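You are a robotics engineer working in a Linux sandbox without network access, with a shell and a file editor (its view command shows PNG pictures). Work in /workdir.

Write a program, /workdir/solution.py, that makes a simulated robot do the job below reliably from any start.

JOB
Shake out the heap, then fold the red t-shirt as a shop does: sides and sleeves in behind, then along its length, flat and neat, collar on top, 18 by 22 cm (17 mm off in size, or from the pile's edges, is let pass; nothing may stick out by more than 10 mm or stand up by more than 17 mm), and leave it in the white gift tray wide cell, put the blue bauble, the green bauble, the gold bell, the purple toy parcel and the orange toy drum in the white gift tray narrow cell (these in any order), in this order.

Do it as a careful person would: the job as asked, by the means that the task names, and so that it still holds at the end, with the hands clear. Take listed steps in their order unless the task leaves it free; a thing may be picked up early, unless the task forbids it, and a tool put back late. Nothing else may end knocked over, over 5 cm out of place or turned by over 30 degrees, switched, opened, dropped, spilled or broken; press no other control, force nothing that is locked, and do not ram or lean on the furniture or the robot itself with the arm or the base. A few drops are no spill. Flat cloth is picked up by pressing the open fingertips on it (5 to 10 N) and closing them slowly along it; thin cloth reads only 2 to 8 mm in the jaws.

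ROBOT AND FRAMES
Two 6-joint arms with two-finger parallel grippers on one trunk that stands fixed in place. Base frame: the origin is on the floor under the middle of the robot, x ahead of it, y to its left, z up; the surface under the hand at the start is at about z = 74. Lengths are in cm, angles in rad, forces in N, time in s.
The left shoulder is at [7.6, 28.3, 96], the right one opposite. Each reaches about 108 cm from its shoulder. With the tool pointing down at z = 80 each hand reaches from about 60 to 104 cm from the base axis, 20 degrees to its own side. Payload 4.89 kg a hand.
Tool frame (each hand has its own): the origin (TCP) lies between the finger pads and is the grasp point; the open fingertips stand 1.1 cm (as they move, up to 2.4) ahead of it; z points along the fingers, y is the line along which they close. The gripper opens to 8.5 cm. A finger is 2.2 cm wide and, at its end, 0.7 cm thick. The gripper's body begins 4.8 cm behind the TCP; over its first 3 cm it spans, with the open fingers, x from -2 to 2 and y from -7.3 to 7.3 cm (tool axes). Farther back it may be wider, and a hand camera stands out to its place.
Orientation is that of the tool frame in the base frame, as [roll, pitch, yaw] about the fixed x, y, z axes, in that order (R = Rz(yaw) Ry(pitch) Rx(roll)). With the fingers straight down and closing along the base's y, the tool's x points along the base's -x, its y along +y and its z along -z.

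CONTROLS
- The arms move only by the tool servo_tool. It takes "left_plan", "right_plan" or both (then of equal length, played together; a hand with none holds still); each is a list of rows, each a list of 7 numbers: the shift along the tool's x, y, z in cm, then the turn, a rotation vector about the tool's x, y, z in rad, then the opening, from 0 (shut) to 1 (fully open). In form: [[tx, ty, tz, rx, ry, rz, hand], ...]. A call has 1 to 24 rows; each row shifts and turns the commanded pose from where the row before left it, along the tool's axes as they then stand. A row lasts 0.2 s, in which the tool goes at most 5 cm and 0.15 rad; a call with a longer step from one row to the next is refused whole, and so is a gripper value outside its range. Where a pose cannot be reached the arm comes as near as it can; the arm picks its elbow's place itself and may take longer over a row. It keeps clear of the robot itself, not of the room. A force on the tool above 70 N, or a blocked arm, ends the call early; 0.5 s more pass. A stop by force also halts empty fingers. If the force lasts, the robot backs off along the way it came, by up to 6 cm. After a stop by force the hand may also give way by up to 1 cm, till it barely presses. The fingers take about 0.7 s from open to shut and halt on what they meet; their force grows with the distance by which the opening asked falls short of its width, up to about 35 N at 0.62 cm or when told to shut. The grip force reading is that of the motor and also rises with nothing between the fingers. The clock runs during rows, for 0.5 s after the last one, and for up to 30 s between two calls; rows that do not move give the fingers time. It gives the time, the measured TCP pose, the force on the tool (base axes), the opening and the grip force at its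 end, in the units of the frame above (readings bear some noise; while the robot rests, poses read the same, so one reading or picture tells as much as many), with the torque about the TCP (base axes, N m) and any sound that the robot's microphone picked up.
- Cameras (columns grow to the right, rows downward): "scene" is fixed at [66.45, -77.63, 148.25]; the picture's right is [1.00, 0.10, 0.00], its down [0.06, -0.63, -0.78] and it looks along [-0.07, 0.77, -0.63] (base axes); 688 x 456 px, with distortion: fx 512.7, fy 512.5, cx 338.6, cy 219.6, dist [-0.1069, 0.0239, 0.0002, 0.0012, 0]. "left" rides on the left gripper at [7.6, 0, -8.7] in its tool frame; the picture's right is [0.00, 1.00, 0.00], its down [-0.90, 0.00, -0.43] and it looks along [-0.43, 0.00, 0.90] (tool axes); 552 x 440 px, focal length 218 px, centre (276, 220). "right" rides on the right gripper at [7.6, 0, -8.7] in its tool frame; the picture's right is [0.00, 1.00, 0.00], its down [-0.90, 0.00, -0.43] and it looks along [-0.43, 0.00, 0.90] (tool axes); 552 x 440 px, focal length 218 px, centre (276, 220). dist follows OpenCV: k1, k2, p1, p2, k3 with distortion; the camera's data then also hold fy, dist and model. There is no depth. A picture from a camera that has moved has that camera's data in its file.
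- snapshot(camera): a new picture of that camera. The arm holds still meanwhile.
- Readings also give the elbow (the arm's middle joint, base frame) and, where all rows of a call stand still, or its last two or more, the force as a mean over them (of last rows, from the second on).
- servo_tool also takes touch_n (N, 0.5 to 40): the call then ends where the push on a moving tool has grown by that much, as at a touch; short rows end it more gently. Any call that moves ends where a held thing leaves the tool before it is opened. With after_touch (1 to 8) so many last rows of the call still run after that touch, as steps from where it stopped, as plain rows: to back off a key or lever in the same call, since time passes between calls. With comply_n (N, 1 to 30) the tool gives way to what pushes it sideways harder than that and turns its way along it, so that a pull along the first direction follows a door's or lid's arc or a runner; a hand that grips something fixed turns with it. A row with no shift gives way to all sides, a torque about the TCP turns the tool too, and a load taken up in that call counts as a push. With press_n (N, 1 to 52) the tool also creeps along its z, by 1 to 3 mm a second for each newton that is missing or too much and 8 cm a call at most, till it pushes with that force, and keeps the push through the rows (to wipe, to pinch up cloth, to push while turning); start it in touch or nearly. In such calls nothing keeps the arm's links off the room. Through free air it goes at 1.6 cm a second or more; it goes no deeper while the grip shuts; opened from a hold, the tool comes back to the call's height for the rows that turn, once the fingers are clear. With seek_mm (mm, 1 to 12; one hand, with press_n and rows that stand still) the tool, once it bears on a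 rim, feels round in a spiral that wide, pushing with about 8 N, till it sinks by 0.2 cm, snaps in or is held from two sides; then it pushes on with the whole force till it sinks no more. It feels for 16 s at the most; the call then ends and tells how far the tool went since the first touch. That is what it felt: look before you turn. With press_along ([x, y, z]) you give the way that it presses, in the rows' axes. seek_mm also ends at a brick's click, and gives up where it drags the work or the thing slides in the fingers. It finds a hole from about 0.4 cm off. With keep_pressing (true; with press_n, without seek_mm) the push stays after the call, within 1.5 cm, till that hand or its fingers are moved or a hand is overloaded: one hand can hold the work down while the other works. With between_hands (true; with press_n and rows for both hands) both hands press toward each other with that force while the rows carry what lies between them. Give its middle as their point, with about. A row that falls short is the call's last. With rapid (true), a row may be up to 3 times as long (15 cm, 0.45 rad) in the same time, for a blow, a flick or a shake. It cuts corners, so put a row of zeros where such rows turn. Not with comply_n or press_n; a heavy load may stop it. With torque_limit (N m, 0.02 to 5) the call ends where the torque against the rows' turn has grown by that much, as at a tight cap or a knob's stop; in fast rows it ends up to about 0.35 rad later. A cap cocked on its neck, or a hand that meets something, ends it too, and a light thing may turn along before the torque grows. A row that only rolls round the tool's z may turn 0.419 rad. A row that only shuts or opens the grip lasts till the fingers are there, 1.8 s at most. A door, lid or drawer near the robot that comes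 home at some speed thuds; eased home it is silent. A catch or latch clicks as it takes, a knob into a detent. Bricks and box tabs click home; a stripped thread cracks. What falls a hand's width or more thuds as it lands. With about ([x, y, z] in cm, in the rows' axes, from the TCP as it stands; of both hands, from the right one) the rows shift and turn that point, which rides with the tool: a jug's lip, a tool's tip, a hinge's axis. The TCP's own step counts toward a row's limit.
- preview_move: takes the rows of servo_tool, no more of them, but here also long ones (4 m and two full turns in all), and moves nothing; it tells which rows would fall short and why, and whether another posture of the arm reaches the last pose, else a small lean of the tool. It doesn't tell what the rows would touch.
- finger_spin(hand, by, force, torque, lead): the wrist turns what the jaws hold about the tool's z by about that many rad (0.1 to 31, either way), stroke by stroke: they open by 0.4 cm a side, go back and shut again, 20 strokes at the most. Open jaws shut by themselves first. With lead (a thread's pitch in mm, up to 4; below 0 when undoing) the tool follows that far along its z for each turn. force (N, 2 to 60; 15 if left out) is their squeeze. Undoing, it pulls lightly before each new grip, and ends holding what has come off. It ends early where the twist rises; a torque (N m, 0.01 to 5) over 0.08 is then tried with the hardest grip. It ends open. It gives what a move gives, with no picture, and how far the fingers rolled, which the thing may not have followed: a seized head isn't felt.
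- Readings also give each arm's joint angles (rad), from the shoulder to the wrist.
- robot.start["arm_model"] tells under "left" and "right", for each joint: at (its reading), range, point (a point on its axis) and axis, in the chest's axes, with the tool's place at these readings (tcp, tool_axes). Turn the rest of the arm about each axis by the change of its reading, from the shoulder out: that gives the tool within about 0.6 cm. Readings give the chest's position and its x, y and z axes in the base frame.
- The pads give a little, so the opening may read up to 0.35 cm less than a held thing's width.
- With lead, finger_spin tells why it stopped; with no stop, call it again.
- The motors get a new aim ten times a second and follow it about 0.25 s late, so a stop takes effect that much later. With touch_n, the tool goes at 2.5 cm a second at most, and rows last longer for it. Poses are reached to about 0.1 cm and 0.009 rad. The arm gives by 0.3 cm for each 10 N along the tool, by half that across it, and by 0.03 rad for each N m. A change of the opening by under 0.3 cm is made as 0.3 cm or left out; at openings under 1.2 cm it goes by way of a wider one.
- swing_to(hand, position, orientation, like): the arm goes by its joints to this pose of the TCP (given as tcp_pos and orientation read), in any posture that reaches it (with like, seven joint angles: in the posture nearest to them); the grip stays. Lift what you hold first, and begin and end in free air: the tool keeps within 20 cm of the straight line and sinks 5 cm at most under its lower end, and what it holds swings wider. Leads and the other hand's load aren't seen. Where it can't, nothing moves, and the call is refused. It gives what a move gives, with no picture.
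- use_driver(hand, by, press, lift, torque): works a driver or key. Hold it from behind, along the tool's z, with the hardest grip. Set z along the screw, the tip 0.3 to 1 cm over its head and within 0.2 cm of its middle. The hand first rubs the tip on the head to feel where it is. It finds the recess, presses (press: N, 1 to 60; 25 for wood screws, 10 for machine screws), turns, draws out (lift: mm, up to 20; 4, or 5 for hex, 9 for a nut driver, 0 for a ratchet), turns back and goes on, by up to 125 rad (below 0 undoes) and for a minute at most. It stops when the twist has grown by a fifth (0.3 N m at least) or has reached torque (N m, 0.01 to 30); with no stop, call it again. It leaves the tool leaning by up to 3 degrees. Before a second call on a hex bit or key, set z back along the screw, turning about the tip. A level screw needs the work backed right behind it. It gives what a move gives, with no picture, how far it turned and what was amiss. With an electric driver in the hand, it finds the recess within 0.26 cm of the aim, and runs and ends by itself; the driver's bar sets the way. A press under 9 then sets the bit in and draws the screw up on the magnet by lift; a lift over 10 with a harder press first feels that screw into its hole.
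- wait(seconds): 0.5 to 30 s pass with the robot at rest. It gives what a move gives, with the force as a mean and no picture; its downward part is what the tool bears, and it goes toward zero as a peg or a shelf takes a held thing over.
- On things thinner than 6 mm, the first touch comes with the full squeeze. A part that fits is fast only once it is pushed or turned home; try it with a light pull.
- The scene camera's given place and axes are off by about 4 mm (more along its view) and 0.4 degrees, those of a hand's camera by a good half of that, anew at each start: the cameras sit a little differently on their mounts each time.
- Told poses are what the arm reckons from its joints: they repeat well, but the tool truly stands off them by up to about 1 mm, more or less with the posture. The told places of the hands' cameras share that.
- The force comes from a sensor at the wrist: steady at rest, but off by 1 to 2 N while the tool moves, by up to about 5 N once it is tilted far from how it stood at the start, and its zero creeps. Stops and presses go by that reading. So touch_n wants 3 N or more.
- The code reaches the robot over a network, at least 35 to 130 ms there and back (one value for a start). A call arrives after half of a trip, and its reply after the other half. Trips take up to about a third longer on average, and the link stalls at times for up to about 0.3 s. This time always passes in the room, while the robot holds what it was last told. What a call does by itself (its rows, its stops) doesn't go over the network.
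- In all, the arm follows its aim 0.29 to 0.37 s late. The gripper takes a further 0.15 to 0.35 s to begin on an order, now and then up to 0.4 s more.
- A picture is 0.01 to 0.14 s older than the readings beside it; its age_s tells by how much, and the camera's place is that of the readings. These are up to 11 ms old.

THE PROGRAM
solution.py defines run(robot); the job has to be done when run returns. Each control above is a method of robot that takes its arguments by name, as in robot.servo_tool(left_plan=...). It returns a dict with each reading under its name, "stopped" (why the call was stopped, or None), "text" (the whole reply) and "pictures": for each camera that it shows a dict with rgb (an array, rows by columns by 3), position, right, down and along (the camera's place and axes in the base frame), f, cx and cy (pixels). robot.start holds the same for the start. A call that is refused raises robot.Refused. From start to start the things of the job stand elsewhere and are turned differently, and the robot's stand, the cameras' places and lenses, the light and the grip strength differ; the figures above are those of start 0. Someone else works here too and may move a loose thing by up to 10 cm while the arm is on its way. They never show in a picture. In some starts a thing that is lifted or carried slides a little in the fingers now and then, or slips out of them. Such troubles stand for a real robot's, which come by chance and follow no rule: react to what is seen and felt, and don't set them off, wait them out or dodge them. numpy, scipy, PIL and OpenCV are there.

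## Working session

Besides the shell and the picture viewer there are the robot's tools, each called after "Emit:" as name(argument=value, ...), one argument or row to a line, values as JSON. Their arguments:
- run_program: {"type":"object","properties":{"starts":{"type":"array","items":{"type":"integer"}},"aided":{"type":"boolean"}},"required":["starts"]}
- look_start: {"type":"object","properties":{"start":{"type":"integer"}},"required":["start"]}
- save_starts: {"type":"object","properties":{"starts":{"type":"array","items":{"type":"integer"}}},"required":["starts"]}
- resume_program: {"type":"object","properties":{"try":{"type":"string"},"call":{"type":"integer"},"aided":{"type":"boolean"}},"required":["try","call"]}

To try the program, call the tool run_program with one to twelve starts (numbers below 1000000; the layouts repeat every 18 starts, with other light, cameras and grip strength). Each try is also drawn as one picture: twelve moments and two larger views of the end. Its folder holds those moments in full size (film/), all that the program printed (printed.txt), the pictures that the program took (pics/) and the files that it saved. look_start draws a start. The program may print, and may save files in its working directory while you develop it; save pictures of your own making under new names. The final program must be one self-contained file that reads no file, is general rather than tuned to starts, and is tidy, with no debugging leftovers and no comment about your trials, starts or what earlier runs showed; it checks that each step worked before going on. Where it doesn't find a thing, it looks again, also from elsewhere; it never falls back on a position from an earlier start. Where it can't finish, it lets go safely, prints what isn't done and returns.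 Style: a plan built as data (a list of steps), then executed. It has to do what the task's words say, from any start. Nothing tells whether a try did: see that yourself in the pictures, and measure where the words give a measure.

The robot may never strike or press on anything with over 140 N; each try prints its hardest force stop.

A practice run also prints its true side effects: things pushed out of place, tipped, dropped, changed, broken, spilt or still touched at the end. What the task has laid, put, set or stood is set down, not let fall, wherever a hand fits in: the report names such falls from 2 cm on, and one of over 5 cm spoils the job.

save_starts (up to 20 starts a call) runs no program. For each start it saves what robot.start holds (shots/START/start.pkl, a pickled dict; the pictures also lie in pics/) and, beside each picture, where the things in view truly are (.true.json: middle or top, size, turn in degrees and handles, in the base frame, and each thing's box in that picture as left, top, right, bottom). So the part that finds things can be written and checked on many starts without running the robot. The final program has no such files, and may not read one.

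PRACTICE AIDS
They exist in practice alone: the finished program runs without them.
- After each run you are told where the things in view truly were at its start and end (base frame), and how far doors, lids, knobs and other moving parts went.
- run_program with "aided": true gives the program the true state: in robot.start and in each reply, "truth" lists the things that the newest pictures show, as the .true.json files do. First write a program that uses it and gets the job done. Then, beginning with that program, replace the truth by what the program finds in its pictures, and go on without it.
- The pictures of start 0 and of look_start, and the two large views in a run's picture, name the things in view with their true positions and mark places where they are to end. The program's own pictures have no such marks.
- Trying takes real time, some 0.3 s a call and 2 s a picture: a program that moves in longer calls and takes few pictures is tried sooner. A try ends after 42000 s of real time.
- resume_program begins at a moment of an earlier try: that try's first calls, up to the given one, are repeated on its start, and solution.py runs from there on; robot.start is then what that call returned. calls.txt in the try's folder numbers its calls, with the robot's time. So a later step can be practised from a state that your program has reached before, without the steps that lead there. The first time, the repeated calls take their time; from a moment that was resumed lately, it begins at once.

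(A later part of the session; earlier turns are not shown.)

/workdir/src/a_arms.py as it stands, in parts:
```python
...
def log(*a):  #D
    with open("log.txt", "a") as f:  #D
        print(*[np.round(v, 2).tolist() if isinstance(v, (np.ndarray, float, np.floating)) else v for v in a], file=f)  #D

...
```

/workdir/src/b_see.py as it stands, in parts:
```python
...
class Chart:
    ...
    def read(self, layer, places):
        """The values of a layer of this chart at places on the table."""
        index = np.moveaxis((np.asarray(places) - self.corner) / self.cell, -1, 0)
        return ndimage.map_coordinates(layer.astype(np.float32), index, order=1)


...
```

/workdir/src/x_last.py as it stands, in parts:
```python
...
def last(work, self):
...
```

Emit:
run_program(
  starts=[0,3,4,6,7,10,12,13,14,15,16,17],
  aided=true,
)

```text
start 0: the program ran to its end; ended at 978 s after 497 calls; force stops 0; side effects: none; picture: runs/042_start0/film.png
truly, at the start (base frame, cm): white gift tray wide cell top [56.0, 23.6, 74.4], turned -90.0 degrees; red t-shirt middle [50.0, -19.2, 77.6], its own corners (two of the hem, then the upper outer ends) [[43.8, -19.6, 74.1], [49.0, -19.1, 74.1], [53.7, -28.8, 74.1], [45.5, -12.3, 74.1]], the middle of its top edge [56.6, -20.7, 75.0], 18% lying open; blue bauble middle [37.0, 11.4, 76.5], turned -86.0 degrees; white gift tray narrow cell top [56.0, 8.6, 74.4], turned -90.0 degrees; green bauble middle [37.4, 5.4, 76.5], turned -86.0 degrees; gold bell middle [36.7, 17.4, 75.9], turned -86.0 degrees; purple toy parcel middle [36.3, 23.4, 75.8], turned -80.0 degrees; orange toy drum middle [35.9, 29.4, 75.7], turned -86.0 degrees; white gift tray middle [56.0, 20.5, 76.0], turned -90.0 degrees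; trimmings card middle [36.7, 17.4, 74.4], turned -86.0 degrees; checked tea towel middle [89.7, 12.1, 76.9], its own corners [[81.0, 22.6, 76.1], [88.7, 21.5, 74.1], [95.7, 1.6, 74.2], [83.9, 17.1, 80.3]], 16% lying open
truly, at the end (base frame, cm): white gift tray wide cell top [56.0, 23.6, 74.4], turned -90.0 degrees; red t-shirt middle [58.2, 23.3, 76.1], its own corners (two of the hem, then the upper outer ends) [[46.6, 21.9, 75.4], [48.4, 23.5, 75.8], [56.6, 19.6, 76.2], [55.1, 28.4, 77.4]], the middle of its top edge [48.5, 23.2, 77.4], 23% lying open; blue bauble middle [37.0, 11.4, 76.5], turned -86.0 degrees; white gift tray narrow cell top [56.0, 8.6, 74.4], turned -90.0 degrees; green bauble middle [37.4, 5.4, 76.5], turned -86.0 degrees; gold bell middle [36.7, 17.4, 75.9], turned -86.0 degrees; purple toy parcel middle [36.3, 23.4, 75.8], turned -80.0 degrees; orange toy drum middle [35.9, 29.4, 75.7], turned -86.0 degrees; white gift tray middle [56.0, 20.5, 76.0], turned -90.0 degrees; trimmings card middle [36.7, 17.4, 74.4], turned -86.0 degrees; checked tea towel middle [89.7, 12.1, 76.9], its own corners [[81.0, 22.6, 76.1], [88.7, 21.5, 74.1], [95.7, 1.6, 74.2], [83.9, 17.1, 80.3]], 16% lying open; short yellow candle middle [36.0, -59.5, 75.8], turned -90.0 degrees; shirt carton middle [86.9, -27.2, 76.5], turned -101.0 degrees
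Could not fold the right side in0: the strip is 15.7 to 18.1 cm wide.
Could not fold it into the wide cell0: the pile measures 16.0 to 16.6 by 22.2 cm.
Could not shake out the heap1: no red shirt in view.
Could not spread the shirt1: no pair of corners lies free.
Could not spread the shirt1: no pair of corners lies free.
Could not spread the shirt1: no pair of corners lies free.
Could not fold it into the wide cell1: the pile is 4.3 cm high with a bulge of 1.5 cm.
Could not spread the shirt2: no pair of corners lies free.
Could not spread the shirt2: no pair of corners lies free.
Could not fold it into the wide cell2: the pile measures 16.0 to 17.1 by 21.6 cm.
The plan has run to its end.

start 3: the program ran to its end; ended at 889 s after 421 calls; force stops 0; side effects: none; picture: runs/042_start3/film.png
truly, at the start (base frame, cm): white gift tray wide cell top [66.0, 23.6, 74.4], turned -90.0 degrees; red t-shirt middle [60.0, -19.2, 77.6], its own corners (two of the hem, then the upper outer ends) [[53.8, -19.6, 74.1], [59.0, -19.2, 74.1], [63.7, -28.8, 74.1], [55.5, -12.4, 74.1]], the middle of its top edge [66.6, -20.7, 75.0], 18% lying open; blue bauble middle [45.8, 10.3, 76.5], turned -86.0 degrees; white gift tray narrow cell top [66.0, 8.6, 74.4], turned -90.0 degrees; green bauble middle [46.2, 4.3, 76.5], turned -86.0 degrees; gold bell middle [45.4, 16.3, 75.9], turned -86.0 degrees; purple toy parcel middle [45.0, 22.3, 75.8], turned -80.0 degrees; orange toy drum middle [44.6, 28.2, 75.7], turned -86.0 degrees; white gift tray middle [66.0, 20.5, 76.0], turned -90.0 degrees; trimmings card middle [45.4, 16.3, 74.4], turned -86.0 degrees
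truly, at the end (base frame, cm): white gift tray wide cell top [66.0, 23.6, 74.4], turned -90.0 degrees; red t-shirt middle [63.0, 24.4, 76.1], its own corners (two of the hem, then the upper outer ends) [[75.7, 28.3, 75.2], [72.0, 22.5, 77.1], [66.0, 25.8, 77.6], [61.9, 21.5, 75.3]], the middle of its top edge [73.7, 25.7, 75.7], 23% lying open; blue bauble middle [45.8, 10.3, 76.5], turned -86.0 degrees; white gift tray narrow cell top [66.0, 8.6, 74.4], turned -90.0 degrees; green bauble middle [46.2, 4.3, 76.5], turned -86.0 degrees; gold bell middle [45.4, 16.3, 75.9], turned -86.0 degrees; purple toy parcel middle [45.0, 22.3, 75.8], turned -80.0 degrees; orange toy drum middle [44.6, 28.2, 75.7], turned -86.0 degrees; white gift tray middle [66.0, 20.5, 76.0], turned -90.0 degrees; trimmings card middle [45.4, 16.3, 74.4], turned -86.0 degrees; checked tea towel middle [99.7, 12.1, 76.9], its own corners [[91.0, 22.5, 76.1], [98.7, 21.5, 74.1], [105.7, 1.5, 74.2], [93.9, 17.1, 80.3]], 16% lying open; short yellow candle middle [46.0, -59.5, 75.8], turned -90.0 degrees; shirt carton middle [94.5, -36.5, 76.5], turned -100.0 degrees; short red candle middle [46.0, -66.0, 75.8], turned -90.0 degrees
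Could not fold the right side in0: the strip is 16.6 to 18.2 cm wide.
Could not fold it into the wide cell0: the pile measures 16.4 to 16.6 by 21.7 cm.
Could not fold it into the wide cell1: the pile is 4.0 cm high with a bulge of 1.2 cm.
Could not fold the right side in2: the strip is 15.3 to 17.6 cm wide.
Could not fold it into the wide cell2: the pile measures 15.1 to 15.7 by 21.9 cm.
The plan has run to its end.

start 4: the program ran to its end; ended at 912 s after 438 calls; force stops 0; side effects: none; picture: runs/042_start4/film.png
truly, at the start (base frame, cm): white gift tray wide cell top [56.0, 18.6, 74.4], turned -90.0 degrees; red t-shirt middle [49.0, -25.9, 77.6], its own corners (two of the hem, then the upper outer ends) [[55.2, -25.4, 74.1], [49.9, -25.9, 74.1], [45.3, -16.2, 74.1], [53.4, -32.7, 74.1]], the middle of its top edge [42.4, -24.4, 75.0], 18% lying open; blue bauble middle [36.9, 12.3, 76.5], turned -89.0 degrees; white gift tray narrow cell top [56.0, 3.6, 74.4], turned -90.0 degrees; green bauble middle [37.1, 6.3, 76.5], turned -89.0 degrees; gold bell middle [36.8, 18.3, 75.9], turned -89.0 degrees; purple toy parcel middle [36.7, 24.3, 75.8], turned -83.0 degrees; orange toy drum middle [36.6, 30.3, 75.7], turned -89.0 degrees; white gift tray middle [56.0, 15.5, 76.0], turned -90.0 degrees; trimmings card middle [36.8, 18.3, 74.4], turned -89.0 degrees
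truly, at the end (base frame, cm): white gift tray wide cell top [56.0, 18.6, 74.4], turned -90.0 degrees; red t-shirt middle [51.7, -29.1, 74.5], its own corners (two of the hem, then the upper outer ends) [[72.9, -46.1, 74.2], [73.1, -15.7, 74.2], [45.2, -9.0, 74.1], [39.5, -52.5, 74.4]], the middle of its top edge [34.2, -28.0, 74.2], 91% lying open; blue bauble middle [36.9, 12.3, 76.5], turned -89.0 degrees; white gift tray narrow cell top [56.0, 3.6, 74.4], turned -90.0 degrees; green bauble middle [37.1, 6.3, 76.5], turned -89.0 degrees; gold bell middle [36.8, 18.3, 75.9], turned -89.0 degrees; purple toy parcel middle [36.7, 24.3, 75.8], turned -83.0 degrees; orange toy drum middle [36.6, 30.3, 75.7], turned -89.0 degrees; white gift tray middle [56.0, 15.5, 76.0], turned -90.0 degrees; shirt carton middle [87.9, -36.1, 76.5], turned -92.0 degrees; trimmings card middle [36.8, 18.3, 74.4], turned -89.0 degrees; checked tea towel middle [89.7, 7.1, 76.9], its own corners [[81.0, 17.6, 76.1], [88.7, 16.5, 74.1], [95.7, -3.4, 74.2], [83.9, 12.1, 80.3]], 16% lying open
Could not spread the shirt0: no pair of corners lies free.
Could not spread the shirt0: the left hand lost what it held.
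Could not spread the shirt0: no pair of corners lies free.
Could not fold it into the wide cell0: the pile is 4.5 cm high with a bulge of 2.0 cm.
Could not shake out the heap1: the left hand lost what it held.
Could not spread the shirt1: the right hand lost what it held.
Could not spread the shirt1: the shirt will not lie flat.
Not done: spread the shirt1, fold the left side in1, fold the right side in1, fold it into the wide cell1, set2, shake out the heap2, spread the shirt2, fold the left side in2, fold the right side in2, fold it into the wide cell2.

start 6: the program ran to its end; ended at 1034 s after 488 calls; force stops 0; side effects: none; picture: runs/042_start6/film.png
truly, at the start (base frame, cm): white gift tray wide cell top [56.0, 18.6, 74.4], turned -90.0 degrees; red t-shirt middle [50.0, -24.2, 77.6], its own corners (two of the hem, then the upper outer ends) [[43.8, -24.6, 74.1], [49.0, -24.1, 74.1], [53.7, -33.8, 74.1], [45.5, -17.3, 74.1]], the middle of its top edge [56.6, -25.7, 75.0], 18% lying open; blue bauble middle [36.1, 12.8, 76.5], turned -81.0 degrees; white gift tray narrow cell top [56.0, 3.6, 74.4], turned -90.0 degrees; green bauble middle [37.1, 6.8, 76.5], turned -81.0 degrees; gold bell middle [35.1, 18.7, 75.9], turned -81.0 degrees; purple toy parcel middle [34.1, 24.6, 75.8], turned -75.0 degrees; orange toy drum middle [33.1, 30.5, 75.7], turned -81.0 degrees; white gift tray middle [56.0, 15.5, 76.0], turned -90.0 degrees
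truly, at the end (base frame, cm): white gift tray wide cell top [56.0, 18.6, 74.4], turned -90.0 degrees; red t-shirt middle [58.4, 18.6, 76.0], its own corners (two of the hem, then the upper outer ends) [[48.4, 15.2, 75.1], [46.3, 25.5, 76.5], [55.4, 11.8, 75.6], [54.6, 23.4, 76.4]], the middle of its top edge [48.3, 17.9, 76.1], 24% lying open; blue bauble middle [36.1, 12.8, 76.5], turned -81.0 degrees; white gift tray narrow cell top [56.0, 3.6, 74.4], turned -90.0 degrees; green bauble middle [37.1, 6.8, 76.5], turned -81.0 degrees; gold bell middle [35.1, 18.7, 75.9], turned -81.0 degrees; purple toy parcel middle [34.1, 24.6, 75.8], turned -75.0 degrees; orange toy drum middle [33.1, 30.5, 75.7], turned -81.0 degrees; white gift tray middle [56.0, 15.5, 76.0], turned -90.0 degrees; trimmings card middle [35.1, 18.7, 74.4], turned -81.0 degrees; checked tea towel middle [89.7, 7.1, 76.9], its own corners [[81.0, 17.6, 76.1], [88.7, 16.5, 74.1], [95.7, -3.4, 74.2], [83.9, 12.1, 80.3]], 16% lying open; short yellow candle middle [36.0, -64.5, 75.8], turned -90.0 degrees; shirt carton middle [86.8, -32.0, 76.5], turned -87.0 degrees
Could not fold it into the wide cell0: the pile measures 19.0 to 20.6 by 21.7 cm.
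Could not spread the shirt1: no pair of corners lies free.
Could not spread the shirt1: no pair of corners lies free.
Could not spread the shirt1: the cloth is out of reach.
Could not fold it into the wide cell1: the pile measures 15.7 to 16.1 by 21.7 cm.
Could not spread the shirt2: no pair of corners lies free.
Could not fold it into the wide cell2: something sticks out by 1.7 cm.
The plan has run to its end.

start 7: the program ran to its end; ended at 917 s after 442 calls; force stops 0; side effects: none; picture: runs/042_start7/film.png
truly, at the start (base frame, cm): white gift tray wide cell top [51.0, 23.6, 74.4], turned -90.0 degrees; red t-shirt middle [44.0, -20.9, 77.6], its own corners (two of the hem, then the upper outer ends) [[50.2, -20.4, 74.1], [44.9, -20.9, 74.1], [40.3, -11.2, 74.1], [48.4, -27.7, 74.1]], the middle of its top edge [37.4, -19.4, 75.0], 18% lying open; blue bauble middle [31.0, 9.7, 76.5], turned -93.0 degrees; white gift tray narrow cell top [51.0, 8.6, 74.4], turned -90.0 degrees; green bauble middle [30.7, 3.7, 76.5], turned -93.0 degrees; gold bell middle [31.4, 15.7, 75.9], turned -93.0 degrees; purple toy parcel middle [31.7, 21.7, 75.8], turned -87.0 degrees; orange toy drum middle [32.0, 27.7, 75.7], turned -93.0 degrees; white gift tray middle [51.0, 20.5, 76.0], turned -90.0 degrees; trimmings card middle [31.4, 15.7, 74.4], turned -93.0 degrees; shirt carton middle [80.4, -27.6, 76.5], turned -81.0 degrees; checked tea towel middle [84.7, 12.1, 76.9], its own corners [[76.0, 22.6, 76.1], [83.7, 21.5, 74.1], [90.7, 1.6, 74.2], [78.9, 17.1, 80.3]], 16% lying open
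truly, at the end (base frame, cm): white gift tray wide cell top [51.0, 23.6, 74.4], turned -90.0 degrees; red t-shirt middle [53.5, 22.9, 75.8], its own corners (two of the hem, then the upper outer ends) [[42.7, 20.6, 75.2], [42.9, 26.7, 74.8], [50.0, 20.3, 75.8], [49.7, 28.3, 76.2]], the middle of its top edge [43.5, 22.8, 75.4], 25% lying open; blue bauble middle [31.0, 9.7, 76.5], turned -93.0 degrees; white gift tray narrow cell top [51.0, 8.6, 74.4], turned -90.0 degrees; green bauble middle [30.7, 3.7, 76.5], turned -93.0 degrees; gold bell middle [31.4, 15.7, 75.9], turned -93.0 degrees; purple toy parcel middle [31.7, 21.7, 75.8], turned -87.0 degrees; orange toy drum middle [32.0, 27.7, 75.7], turned -93.0 degrees; white gift tray middle [51.0, 20.5, 76.0], turned -90.0 degrees; trimmings card middle [31.4, 15.7, 74.4], turned -93.0 degrees; checked tea towel middle [84.7, 12.1, 76.9], its own corners [[76.0, 22.6, 76.1], [83.7, 21.5, 74.1], [90.7, 1.6, 74.2], [78.9, 17.1, 80.3]], 16% lying open; short yellow candle middle [31.0, -59.5, 75.8], turned -90.0 degrees; shirt carton middle [80.6, -27.6, 76.5], turned -82.0 degrees
Could not fold it into the wide cell0: something sticks out by 1.1 cm.
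Could not spread the shirt1: no pair of corners lies free.
Could not spread the shirt1: no pair of corners lies free.
Could not spread the shirt2: no pair of corners lies free.
Could not fold it into the wide cell2: the pile measures 18.5 to 19.9 by 21.8 cm.
The plan has run to its end.

start 10: the program ran to its end; ended at 869 s after 425 calls; force stops 0; side effects: none; picture: runs/042_start10/film.png
truly, at the start (base frame, cm): white gift tray wide cell top [56.0, 28.6, 74.4], turned -90.0 degrees; red t-shirt middle [50.0, -14.2, 77.6], its own corners (two of the hem, then the upper outer ends) [[43.8, -14.6, 74.1], [49.1, -14.1, 74.1], [53.7, -23.8, 74.1], [45.5, -7.3, 74.1]], the middle of its top edge [56.6, -15.7, 75.0], 18% lying open; blue bauble middle [35.8, 16.5, 76.5], turned -93.0 degrees; white gift tray narrow cell top [56.0, 13.6, 74.4], turned -90.0 degrees; green bauble middle [35.5, 10.5, 76.5], turned -93.0 degrees; gold bell middle [36.1, 22.5, 75.9], turned -93.0 degrees; purple toy parcel middle [36.4, 28.5, 75.8], turned -87.0 degrees; orange toy drum middle [36.7, 34.4, 75.7], turned -93.0 degrees; white gift tray middle [56.0, 25.5, 76.0], turned -90.0 degrees; trimmings card middle [36.1, 22.5, 74.4], turned -93.0 degrees
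truly, at the end (base frame, cm): white gift tray wide cell top [56.0, 28.7, 74.4], turned -90.0 degrees; red t-shirt middle [58.3, 28.3, 75.6], its own corners (two of the hem, then the upper outer ends) [[45.4, 23.7, 75.1], [49.8, 33.2, 75.7], [55.2, 23.2, 75.3], [55.4, 32.5, 75.8]], the middle of its top edge [49.3, 29.1, 75.5], 28% lying open; blue bauble middle [35.8, 16.5, 76.5], turned -93.0 degrees; white gift tray narrow cell top [56.0, 13.6, 74.4], turned -90.0 degrees; green bauble middle [35.5, 10.5, 76.5], turned -93.0 degrees; gold bell middle [36.1, 22.5, 75.9], turned -93.0 degrees; purple toy parcel middle [36.4, 28.5, 75.8], turned -87.0 degrees; orange toy drum middle [36.7, 34.4, 75.7], turned -93.0 degrees; white gift tray middle [56.0, 25.5, 76.0], turned -90.0 degrees; trimmings card middle [36.1, 22.5, 74.4], turned -93.0 degrees; checked tea towel middle [89.7, 17.1, 76.9], its own corners [[81.0, 27.6, 76.1], [88.7, 26.6, 74.1], [95.7, 6.6, 74.2], [83.9, 22.2, 80.3]], 16% lying open; short yellow candle middle [36.0, -54.5, 75.8], turned -90.0 degrees; shirt carton middle [87.6, -30.3, 76.5], turned -84.0 degrees
Could not fold it into the wide cell0: the pile measures 15.8 to 16.3 by 21.1 cm.
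Could not spread the shirt1: no pair of corners lies free.
Could not spread the shirt1: no pair of corners lies free.
Could not fold the right side in1: the fold is not straight.
Could not fold the left side in2: the fold is not straight.
Could not fold it into the wide cell2: the pile measures 18.5 to 20.0 by 22.4 cm.
The plan has run to its end.

start 12: the program ran to its end; ended at 988 s after 465 calls; force stops 0; side effects: none; picture: runs/042_start12/film.png
truly, at the start (base frame, cm): white gift tray wide cell top [66.0, 23.6, 74.4], turned -90.0 degrees; red t-shirt middle [59.0, -20.9, 77.6], its own corners (two of the hem, then the upper outer ends) [[65.2, -20.4, 74.1], [59.9, -20.9, 74.1], [55.3, -11.2, 74.1], [63.4, -27.7, 74.1]], the middle of its top edge [52.4, -19.4, 75.0], 18% lying open; blue bauble middle [46.2, 11.7, 76.5], turned -92.0 degrees; white gift tray narrow cell top [66.0, 8.6, 74.4], turned -90.0 degrees; green bauble middle [46.0, 5.7, 76.5], turned -92.0 degrees; gold bell middle [46.5, 17.7, 75.9], turned -92.0 degrees; purple toy parcel middle [46.8, 23.7, 75.8], turned -86.0 degrees; orange toy drum middle [47.0, 29.7, 75.7], turned -92.0 degrees; white gift tray middle [66.0, 20.5, 76.0], turned -90.0 degrees; trimmings card middle [46.5, 17.7, 74.4], turned -92.0 degrees
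truly, at the end (base frame, cm): white gift tray wide cell top [66.0, 23.6, 74.4], turned -90.0 degrees; red t-shirt middle [68.2, 23.5, 75.9], its own corners (two of the hem, then the upper outer ends) [[56.3, 23.3, 74.9], [56.1, 25.0, 75.5], [66.4, 17.7, 75.3], [65.5, 28.1, 76.9]], the middle of its top edge [58.5, 24.7, 76.7], 24% lying open; blue bauble middle [46.2, 11.7, 76.5], turned -92.0 degrees; white gift tray narrow cell top [66.0, 8.6, 74.4], turned -90.0 degrees; green bauble middle [46.0, 5.7, 76.5], turned -92.0 degrees; gold bell middle [46.5, 17.7, 75.9], turned -92.0 degrees; purple toy parcel middle [46.8, 23.7, 75.8], turned -86.0 degrees; orange toy drum middle [47.0, 29.7, 75.7], turned -92.0 degrees; white gift tray middle [66.0, 20.5, 76.0], turned -90.0 degrees; trimmings card middle [46.5, 17.7, 74.4], turned -92.0 degrees; checked tea towel middle [99.7, 12.1, 76.9], its own corners [[91.0, 22.5, 76.1], [98.7, 21.5, 74.1], [105.7, 1.5, 74.2], [93.9, 17.1, 80.3]], 16% lying open; short yellow candle middle [46.0, -59.5, 75.8], turned -90.0 degrees; shirt carton middle [95.5, -34.2, 76.5], turned -97.0 degrees
Could not fold the right side in0: the fold is not straight.
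Could not fold it into the wide cell0: the pile measures 15.6 to 17.2 by 22.8 cm.
Could not spread the shirt1: no pair of corners lies free.
Could not fold it into the wide cell1: the pile measures 16.0 to 16.9 by 22.3 cm.
Could not shake out the heap2: no red shirt in view.
Could not fold the right side in2: the strip is 15.5 to 16.4 cm wide.
Could not fold it into the wide cell2: the pile measures 15.9 to 16.6 by 21.6 cm.
The plan has run to its end.

start 13: the program ran to its end; ended at 1038 s after 497 calls; force stops 0; side effects: none; picture: runs/042_start13/film.png
truly, at the start (base frame, cm): white gift tray wide cell top [66.0, 8.6, 74.4], turned -90.0 degrees; red t-shirt middle [59.0, -35.9, 77.6], its own corners (two of the hem, then the upper outer ends) [[65.2, -35.4, 74.1], [59.9, -35.9, 74.1], [55.3, -26.2, 74.1], [63.4, -42.7, 74.1]], the middle of its top edge [52.4, -34.4, 75.0], 18% lying open; blue bauble middle [47.4, 3.2, 76.5], turned -91.0 degrees; white gift tray narrow cell top [66.0, -6.4, 74.4], turned -90.0 degrees; green bauble middle [47.3, -2.8, 76.5], turned -91.0 degrees; gold bell middle [47.5, 9.2, 75.9], turned -91.0 degrees; purple toy parcel middle [47.6, 15.2, 75.8], turned -85.0 degrees; orange toy drum middle [47.6, 21.2, 75.7], turned -91.0 degrees; trimmings card middle [47.5, 9.2, 74.4], turned -91.0 degrees; white gift tray middle [66.0, 5.5, 76.0], turned -90.0 degrees
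truly, at the end (base frame, cm): white gift tray wide cell top [66.0, 8.6, 74.4], turned -90.0 degrees; red t-shirt middle [69.0, 8.1, 75.8], its own corners (two of the hem, then the upper outer ends) [[56.5, 6.8, 75.2], [56.8, 10.3, 75.8], [66.1, 5.9, 76.1], [66.7, 10.7, 75.8]], the middle of its top edge [59.2, 8.9, 76.8], 26% lying open; blue bauble middle [47.4, 3.2, 76.5], turned -91.0 degrees; white gift tray narrow cell top [66.0, -6.4, 74.4], turned -90.0 degrees; green bauble middle [47.3, -2.8, 76.5], turned -91.0 degrees; gold bell middle [47.5, 9.2, 75.9], turned -91.0 degrees; purple toy parcel middle [47.6, 15.2, 75.8], turned -85.0 degrees; orange toy drum middle [47.6, 21.2, 75.7], turned -91.0 degrees; white gift tray middle [66.0, 5.5, 76.0], turned -90.0 degrees; trimmings card middle [47.5, 9.2, 74.4], turned -91.0 degrees; checked tea towel middle [99.7, -2.9, 76.9], its own corners [[91.0, 7.5, 76.1], [98.7, 6.5, 74.1], [105.7, -13.5, 74.2], [93.9, 2.1, 80.3]], 16% lying open; short yellow candle middle [46.0, -74.5, 75.8], turned -90.0 degrees; shirt carton middle [95.1, -44.1, 76.5], turned -76.0 degrees; short red candle middle [46.0, -81.0, 75.8], turned -90.0 degrees
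Could not fold it into the wide cell0: something sticks out by 1.2 cm.
Could not spread the shirt1: no pair of corners lies free.
Could not fold the left side in1: the fold is not straight.
Could not fold it into the wide cell1: the pile measures 18.3 to 20.4 by 21.9 cm.
Could not spread the shirt2: no pair of corners lies free.
Could not spread the shirt2: no pair of corners lies free.
Could not fold the right side in2: the strip is 16.1 to 18.1 cm wide.
Could not fold it into the wide cell2: the pile is 4.4 cm high with a bulge of 1.8 cm.
The plan has run to its end.

start 14: the program ran to its end; ended at 781 s after 375 calls; force stops 0; side effects: none; picture: runs/042_start14/film.png
truly, at the start (base frame, cm): white gift tray wide cell top [61.0, 18.6, 74.4], turned -90.0 degrees; red t-shirt middle [55.0, -24.2, 77.6], its own corners (two of the hem, then the upper outer ends) [[48.8, -24.6, 74.1], [54.0, -24.1, 74.1], [58.7, -33.8, 74.1], [50.5, -17.3, 74.1]], the middle of its top edge [61.6, -25.7, 75.0], 18% lying open; blue bauble middle [40.3, 13.4, 76.5], turned -95.0 degrees; white gift tray narrow cell top [61.0, 3.6, 74.4], turned -90.0 degrees; green bauble middle [39.8, 7.5, 76.5], turned -95.0 degrees; gold bell middle [40.8, 19.4, 75.9], turned -95.0 degrees; purple toy parcel middle [41.3, 25.4, 75.8], turned -89.0 degrees; orange toy drum middle [41.9, 31.4, 75.7], turned -95.0 degrees; trimmings card middle [40.8, 19.4, 74.4], turned -95.0 degrees; white gift tray middle [61.0, 15.5, 76.0], turned -90.0 degrees
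truly, at the end (base frame, cm): white gift tray wide cell top [61.0, 18.6, 74.4], turned -90.0 degrees; red t-shirt middle [58.7, 19.1, 76.0], its own corners (two of the hem, then the upper outer ends) [[71.2, 22.8, 75.4], [70.4, 14.8, 75.7], [61.6, 24.3, 76.3], [60.4, 15.2, 76.1]], the middle of its top edge [68.9, 18.6, 75.7], 26% lying open; blue bauble middle [40.3, 13.4, 76.5], turned -95.0 degrees; white gift tray narrow cell top [61.0, 3.6, 74.4], turned -90.0 degrees; green bauble middle [39.8, 7.5, 76.5], turned -95.0 degrees; gold bell middle [40.8, 19.4, 75.9], turned -95.0 degrees; purple toy parcel middle [41.3, 25.4, 75.8], turned -89.0 degrees; orange toy drum middle [41.9, 31.4, 75.7], turned -95.0 degrees; white gift tray middle [61.0, 15.5, 76.0], turned -90.0 degrees; trimmings card middle [40.8, 19.4, 74.4], turned -95.0 degrees; checked tea towel middle [94.7, 7.1, 76.9], its own corners [[86.0, 17.5, 76.1], [93.7, 16.5, 74.1], [100.7, -3.5, 74.2], [88.9, 12.1, 80.3]], 16% lying open; shirt carton middle [88.2, -37.7, 76.5], turned -96.0 degrees; short yellow candle middle [41.0, -64.5, 75.8], turned -90.0 degrees
Could not fold it into the wide cell0: something sticks out by 1.0 cm.
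Could not spread the shirt1: no pair of corners lies free.
The cloth hides the tray; going by the look just before.
Could not fold it into the wide cell1: the pile measures 16.2 to 16.7 by 20.7 cm.
The cloth hides the tray; going by the look just before.
Could not fold it into the wide cell2: something sticks out by 1.4 cm.
The plan has run to its end.

start 15: the program ran to its end; ended at 1096 s after 503 calls; force stops 0; side effects: none; picture: runs/042_start15/film.png
truly, at the start (base frame, cm): white gift tray wide cell top [51.0, 8.6, 74.4], turned -90.0 degrees; red t-shirt middle [44.0, -35.8, 77.6], its own corners (two of the hem, then the upper outer ends) [[50.2, -35.4, 74.1], [44.9, -35.9, 74.1], [40.3, -26.2, 74.1], [48.5, -42.7, 74.1]], the middle of its top edge [37.4, -34.3, 75.0], 18% lying open; blue bauble middle [30.2, -2.4, 76.5], turned -95.0 degrees; white gift tray narrow cell top [51.0, -6.4, 74.4], turned -90.0 degrees; green bauble middle [29.6, -8.4, 76.5], turned -95.0 degrees; gold bell middle [30.7, 3.5, 75.9], turned -95.0 degrees; purple toy parcel middle [31.3, 9.5, 75.8], turned -89.0 degrees; orange toy drum middle [31.8, 15.5, 75.7], turned -95.0 degrees; white gift tray middle [51.0, 5.5, 76.0], turned -90.0 degrees; checked tea towel middle [84.7, -2.9, 76.9], its own corners [[76.0, 7.6, 76.1], [83.7, 6.6, 74.1], [90.7, -13.4, 74.2], [78.9, 2.2, 80.3]], 16% lying open; trimmings card middle [30.7, 3.5, 74.4], turned -95.0 degrees; shirt carton middle [78.5, -49.3, 76.5], turned -91.0 degrees
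truly, at the end (base frame, cm): white gift tray wide cell top [51.0, 8.6, 74.4], turned -90.0 degrees; red t-shirt middle [54.0, -40.0, 74.9], its own corners (two of the hem, then the upper outer ends) [[61.9, -48.5, 74.1], [67.9, -23.4, 74.2], [42.3, -22.1, 74.1], [52.3, -54.4, 74.1]], the middle of its top edge [36.8, -45.1, 74.2], 71% lying open; blue bauble middle [30.2, -2.4, 76.5], turned -95.0 degrees; white gift tray narrow cell top [51.0, -6.4, 74.4], turned -90.0 degrees; green bauble middle [29.6, -8.4, 76.5], turned -95.0 degrees; gold bell middle [30.7, 3.5, 75.9], turned -95.0 degrees; purple toy parcel middle [31.3, 9.5, 75.8], turned -89.0 degrees; orange toy drum middle [31.8, 15.5, 75.7], turned -95.0 degrees; white gift tray middle [51.0, 5.5, 76.0], turned -90.0 degrees; shirt carton middle [78.8, -49.3, 76.5], turned -91.0 degrees; trimmings card middle [30.7, 3.5, 74.4], turned -95.0 degrees; checked tea towel middle [84.7, -2.9, 76.9], its own corners [[76.0, 7.6, 76.1], [83.7, 6.6, 74.1], [90.7, -13.4, 74.2], [78.9, 2.2, 80.3]], 16% lying open
Could not spread the shirt0: no pair of corners lies free.
Could not fold it into the wide cell0: the pile measures 18.1 to 20.7 by 21.9 cm.
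Could not spread the shirt1: the fingers closed without cloth.
Could not spread the shirt1: no pair of corners lies free.
Could not spread the shirt1: no pair of corners lies free.
Could not spread the shirt1: no pair of corners lies free.
Could not spread the shirt1: the shirt will not lie flat.
Not done: spread the shirt1, fold the left side in1, fold the right side in1, fold it into the wide cell1, set2, shake out the heap2, spread the shirt2, fold the left side in2, fold the right side in2, fold it into the wide cell2.

start 16: the program ran to its end; ended at 927 s after 449 calls; force stops 0; side effects: none; picture: runs/042_start16/film.png
truly, at the start (base frame, cm): white gift tray wide cell top [56.0, 13.6, 74.4], turned -90.0 degrees; red t-shirt middle [49.0, -30.9, 77.6], its own corners (two of the hem, then the upper outer ends) [[55.2, -30.4, 74.1], [49.9, -30.9, 74.1], [45.3, -21.2, 74.1], [53.4, -37.7, 74.1]], the middle of its top edge [42.4, -29.4, 75.0], 18% lying open; blue bauble middle [37.3, 11.5, 76.5], turned -90.0 degrees; white gift tray narrow cell top [56.0, -1.4, 74.4], turned -90.0 degrees; green bauble middle [37.2, 5.5, 76.5], turned -90.0 degrees; gold bell middle [37.3, 17.5, 75.9], turned -90.0 degrees; purple toy parcel middle [37.4, 23.5, 75.8], turned -84.0 degrees; orange toy drum middle [37.4, 29.5, 75.7], turned -90.0 degrees; white gift tray middle [56.0, 10.5, 76.0], turned -90.0 degrees; trimmings card middle [37.3, 17.5, 74.4], turned -90.0 degrees; shirt carton middle [83.6, -45.5, 76.5], turned -74.0 degrees; checked tea towel middle [89.7, 2.1, 76.9], its own corners [[81.0, 12.6, 76.1], [88.7, 11.5, 74.1], [95.7, -8.4, 74.2], [83.9, 7.1, 80.3]], 16% lying open
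truly, at the end (base frame, cm): white gift tray wide cell top [56.0, 13.6, 74.4], turned -90.0 degrees; red t-shirt middle [58.2, 13.5, 75.8], its own corners (two of the hem, then the upper outer ends) [[45.6, 8.1, 75.5], [47.1, 19.3, 76.8], [53.5, 11.1, 75.5], [56.2, 18.0, 76.7]], the middle of its top edge [49.0, 14.2, 76.4], 27% lying open; blue bauble middle [37.3, 11.5, 76.5], turned -90.0 degrees; white gift tray narrow cell top [56.0, -1.4, 74.4], turned -90.0 degrees; green bauble middle [37.2, 5.5, 76.5], turned -90.0 degrees; gold bell middle [37.3, 17.5, 75.9], turned -90.0 degrees; purple toy parcel middle [37.4, 23.5, 75.8], turned -84.0 degrees; orange toy drum middle [37.4, 29.5, 75.7], turned -90.0 degrees; white gift tray middle [56.0, 10.5, 76.0], turned -90.0 degrees; trimmings card middle [37.3, 17.5, 74.4], turned -90.0 degrees; checked tea towel middle [89.7, 2.1, 76.9], its own corners [[81.0, 12.6, 76.1], [88.7, 11.5, 74.1], [95.7, -8.4, 74.2], [83.9, 7.1, 80.3]], 16% lying open; shirt carton middle [83.6, -45.5, 76.5], turned -74.0 degrees; short yellow candle middle [36.0, -69.5, 75.8], turned -90.0 degrees
Could not fold it into the wide cell0: the pile measures 17.8 to 20.0 by 22.1 cm.
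Could not spread the shirt1: no pair of corners lies free.
Could not fold the left side in1: the fold is not straight.
Could not fold it into the wide cell1: the pile measures 15.6 to 16.5 by 20.2 cm.
Could not spread the shirt2: the fingers closed without cloth.
Could not fold it into the wide cell2: the pile measures 18.1 to 19.9 by 22.1 cm.
The plan has run to its end.

start 17: the program ran to its end; ended at 1121 s after 533 calls; force stops 0; side effects: none; picture: runs/042_start17/film.png
truly, at the start (base frame, cm): white gift tray wide cell top [66.0, 13.6, 74.4], turned -90.0 degrees; red t-shirt middle [60.0, -29.2, 77.6], its own corners (two of the hem, then the upper outer ends) [[53.8, -29.6, 74.1], [59.0, -29.2, 74.1], [63.7, -38.8, 74.1], [55.5, -22.4, 74.1]], the middle of its top edge [66.6, -30.7, 75.0], 18% lying open; blue bauble middle [45.8, 1.7, 76.5], turned -94.0 degrees; white gift tray narrow cell top [66.0, -1.4, 74.4], turned -90.0 degrees; green bauble middle [45.5, -4.3, 76.5], turned -94.0 degrees; gold bell middle [46.2, 7.7, 75.9], turned -94.0 degrees; purple toy parcel middle [46.6, 13.6, 75.8], turned -88.0 degrees; orange toy drum middle [47.0, 19.6, 75.7], turned -94.0 degrees; white gift tray middle [66.0, 10.5, 76.0], turned -90.0 degrees; trimmings card middle [46.2, 7.7, 74.4], turned -94.0 degrees
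truly, at the end (base frame, cm): white gift tray wide cell top [66.2, 14.2, 74.4], turned -89.0 degrees; red t-shirt middle [68.4, 14.1, 75.5], its own corners (two of the hem, then the upper outer ends) [[56.1, 8.5, 75.6], [56.1, 17.2, 75.4], [65.4, 8.4, 75.3], [66.1, 18.6, 76.7]], the middle of its top edge [58.6, 15.5, 75.3], 28% lying open; blue bauble middle [45.8, 1.7, 76.5], turned -94.0 degrees; white gift tray narrow cell top [66.3, -0.9, 74.4], turned -89.0 degrees; green bauble middle [45.5, -4.3, 76.5], turned -94.0 degrees; gold bell middle [46.2, 7.7, 75.9], turned -94.0 degrees; purple toy parcel middle [46.6, 13.6, 75.8], turned -88.0 degrees; orange toy drum middle [47.0, 19.6, 75.7], turned -94.0 degrees; white gift tray middle [66.2, 11.0, 76.0], turned -89.0 degrees; trimmings card middle [46.2, 7.7, 74.4], turned -94.0 degrees; checked tea towel middle [99.7, 2.1, 76.9], its own corners [[91.0, 12.5, 76.1], [98.7, 11.5, 74.1], [105.7, -8.5, 74.2], [93.9, 7.1, 80.3]], 16% lying open; short yellow candle middle [46.0, -69.5, 75.8], turned -90.0 degrees; shirt carton middle [95.3, -45.0, 76.5], turned -71.0 degrees
Could not fold it into the wide cell0: something sticks out by 1.1 cm.
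Could not spread the shirt1: the left hand stopped 3 cm short (out of reach).
Could not shake out the heap1: no red shirt in view.
Could not fold it into the wide cell1: the pile is 4.1 cm high with a bulge of 1.2 cm.
Could not spread the shirt2: no pair of corners lies free.
Could not spread the shirt2: no pair of corners lies free.
Could not spread the shirt2: the left hand lost what it held.
Could not fold the right side in2: the fold is not straight.
Could not fold it into the wide cell2: the pile measures 18.9 to 20.8 by 22.2 cm.
The plan has run to its end.
```

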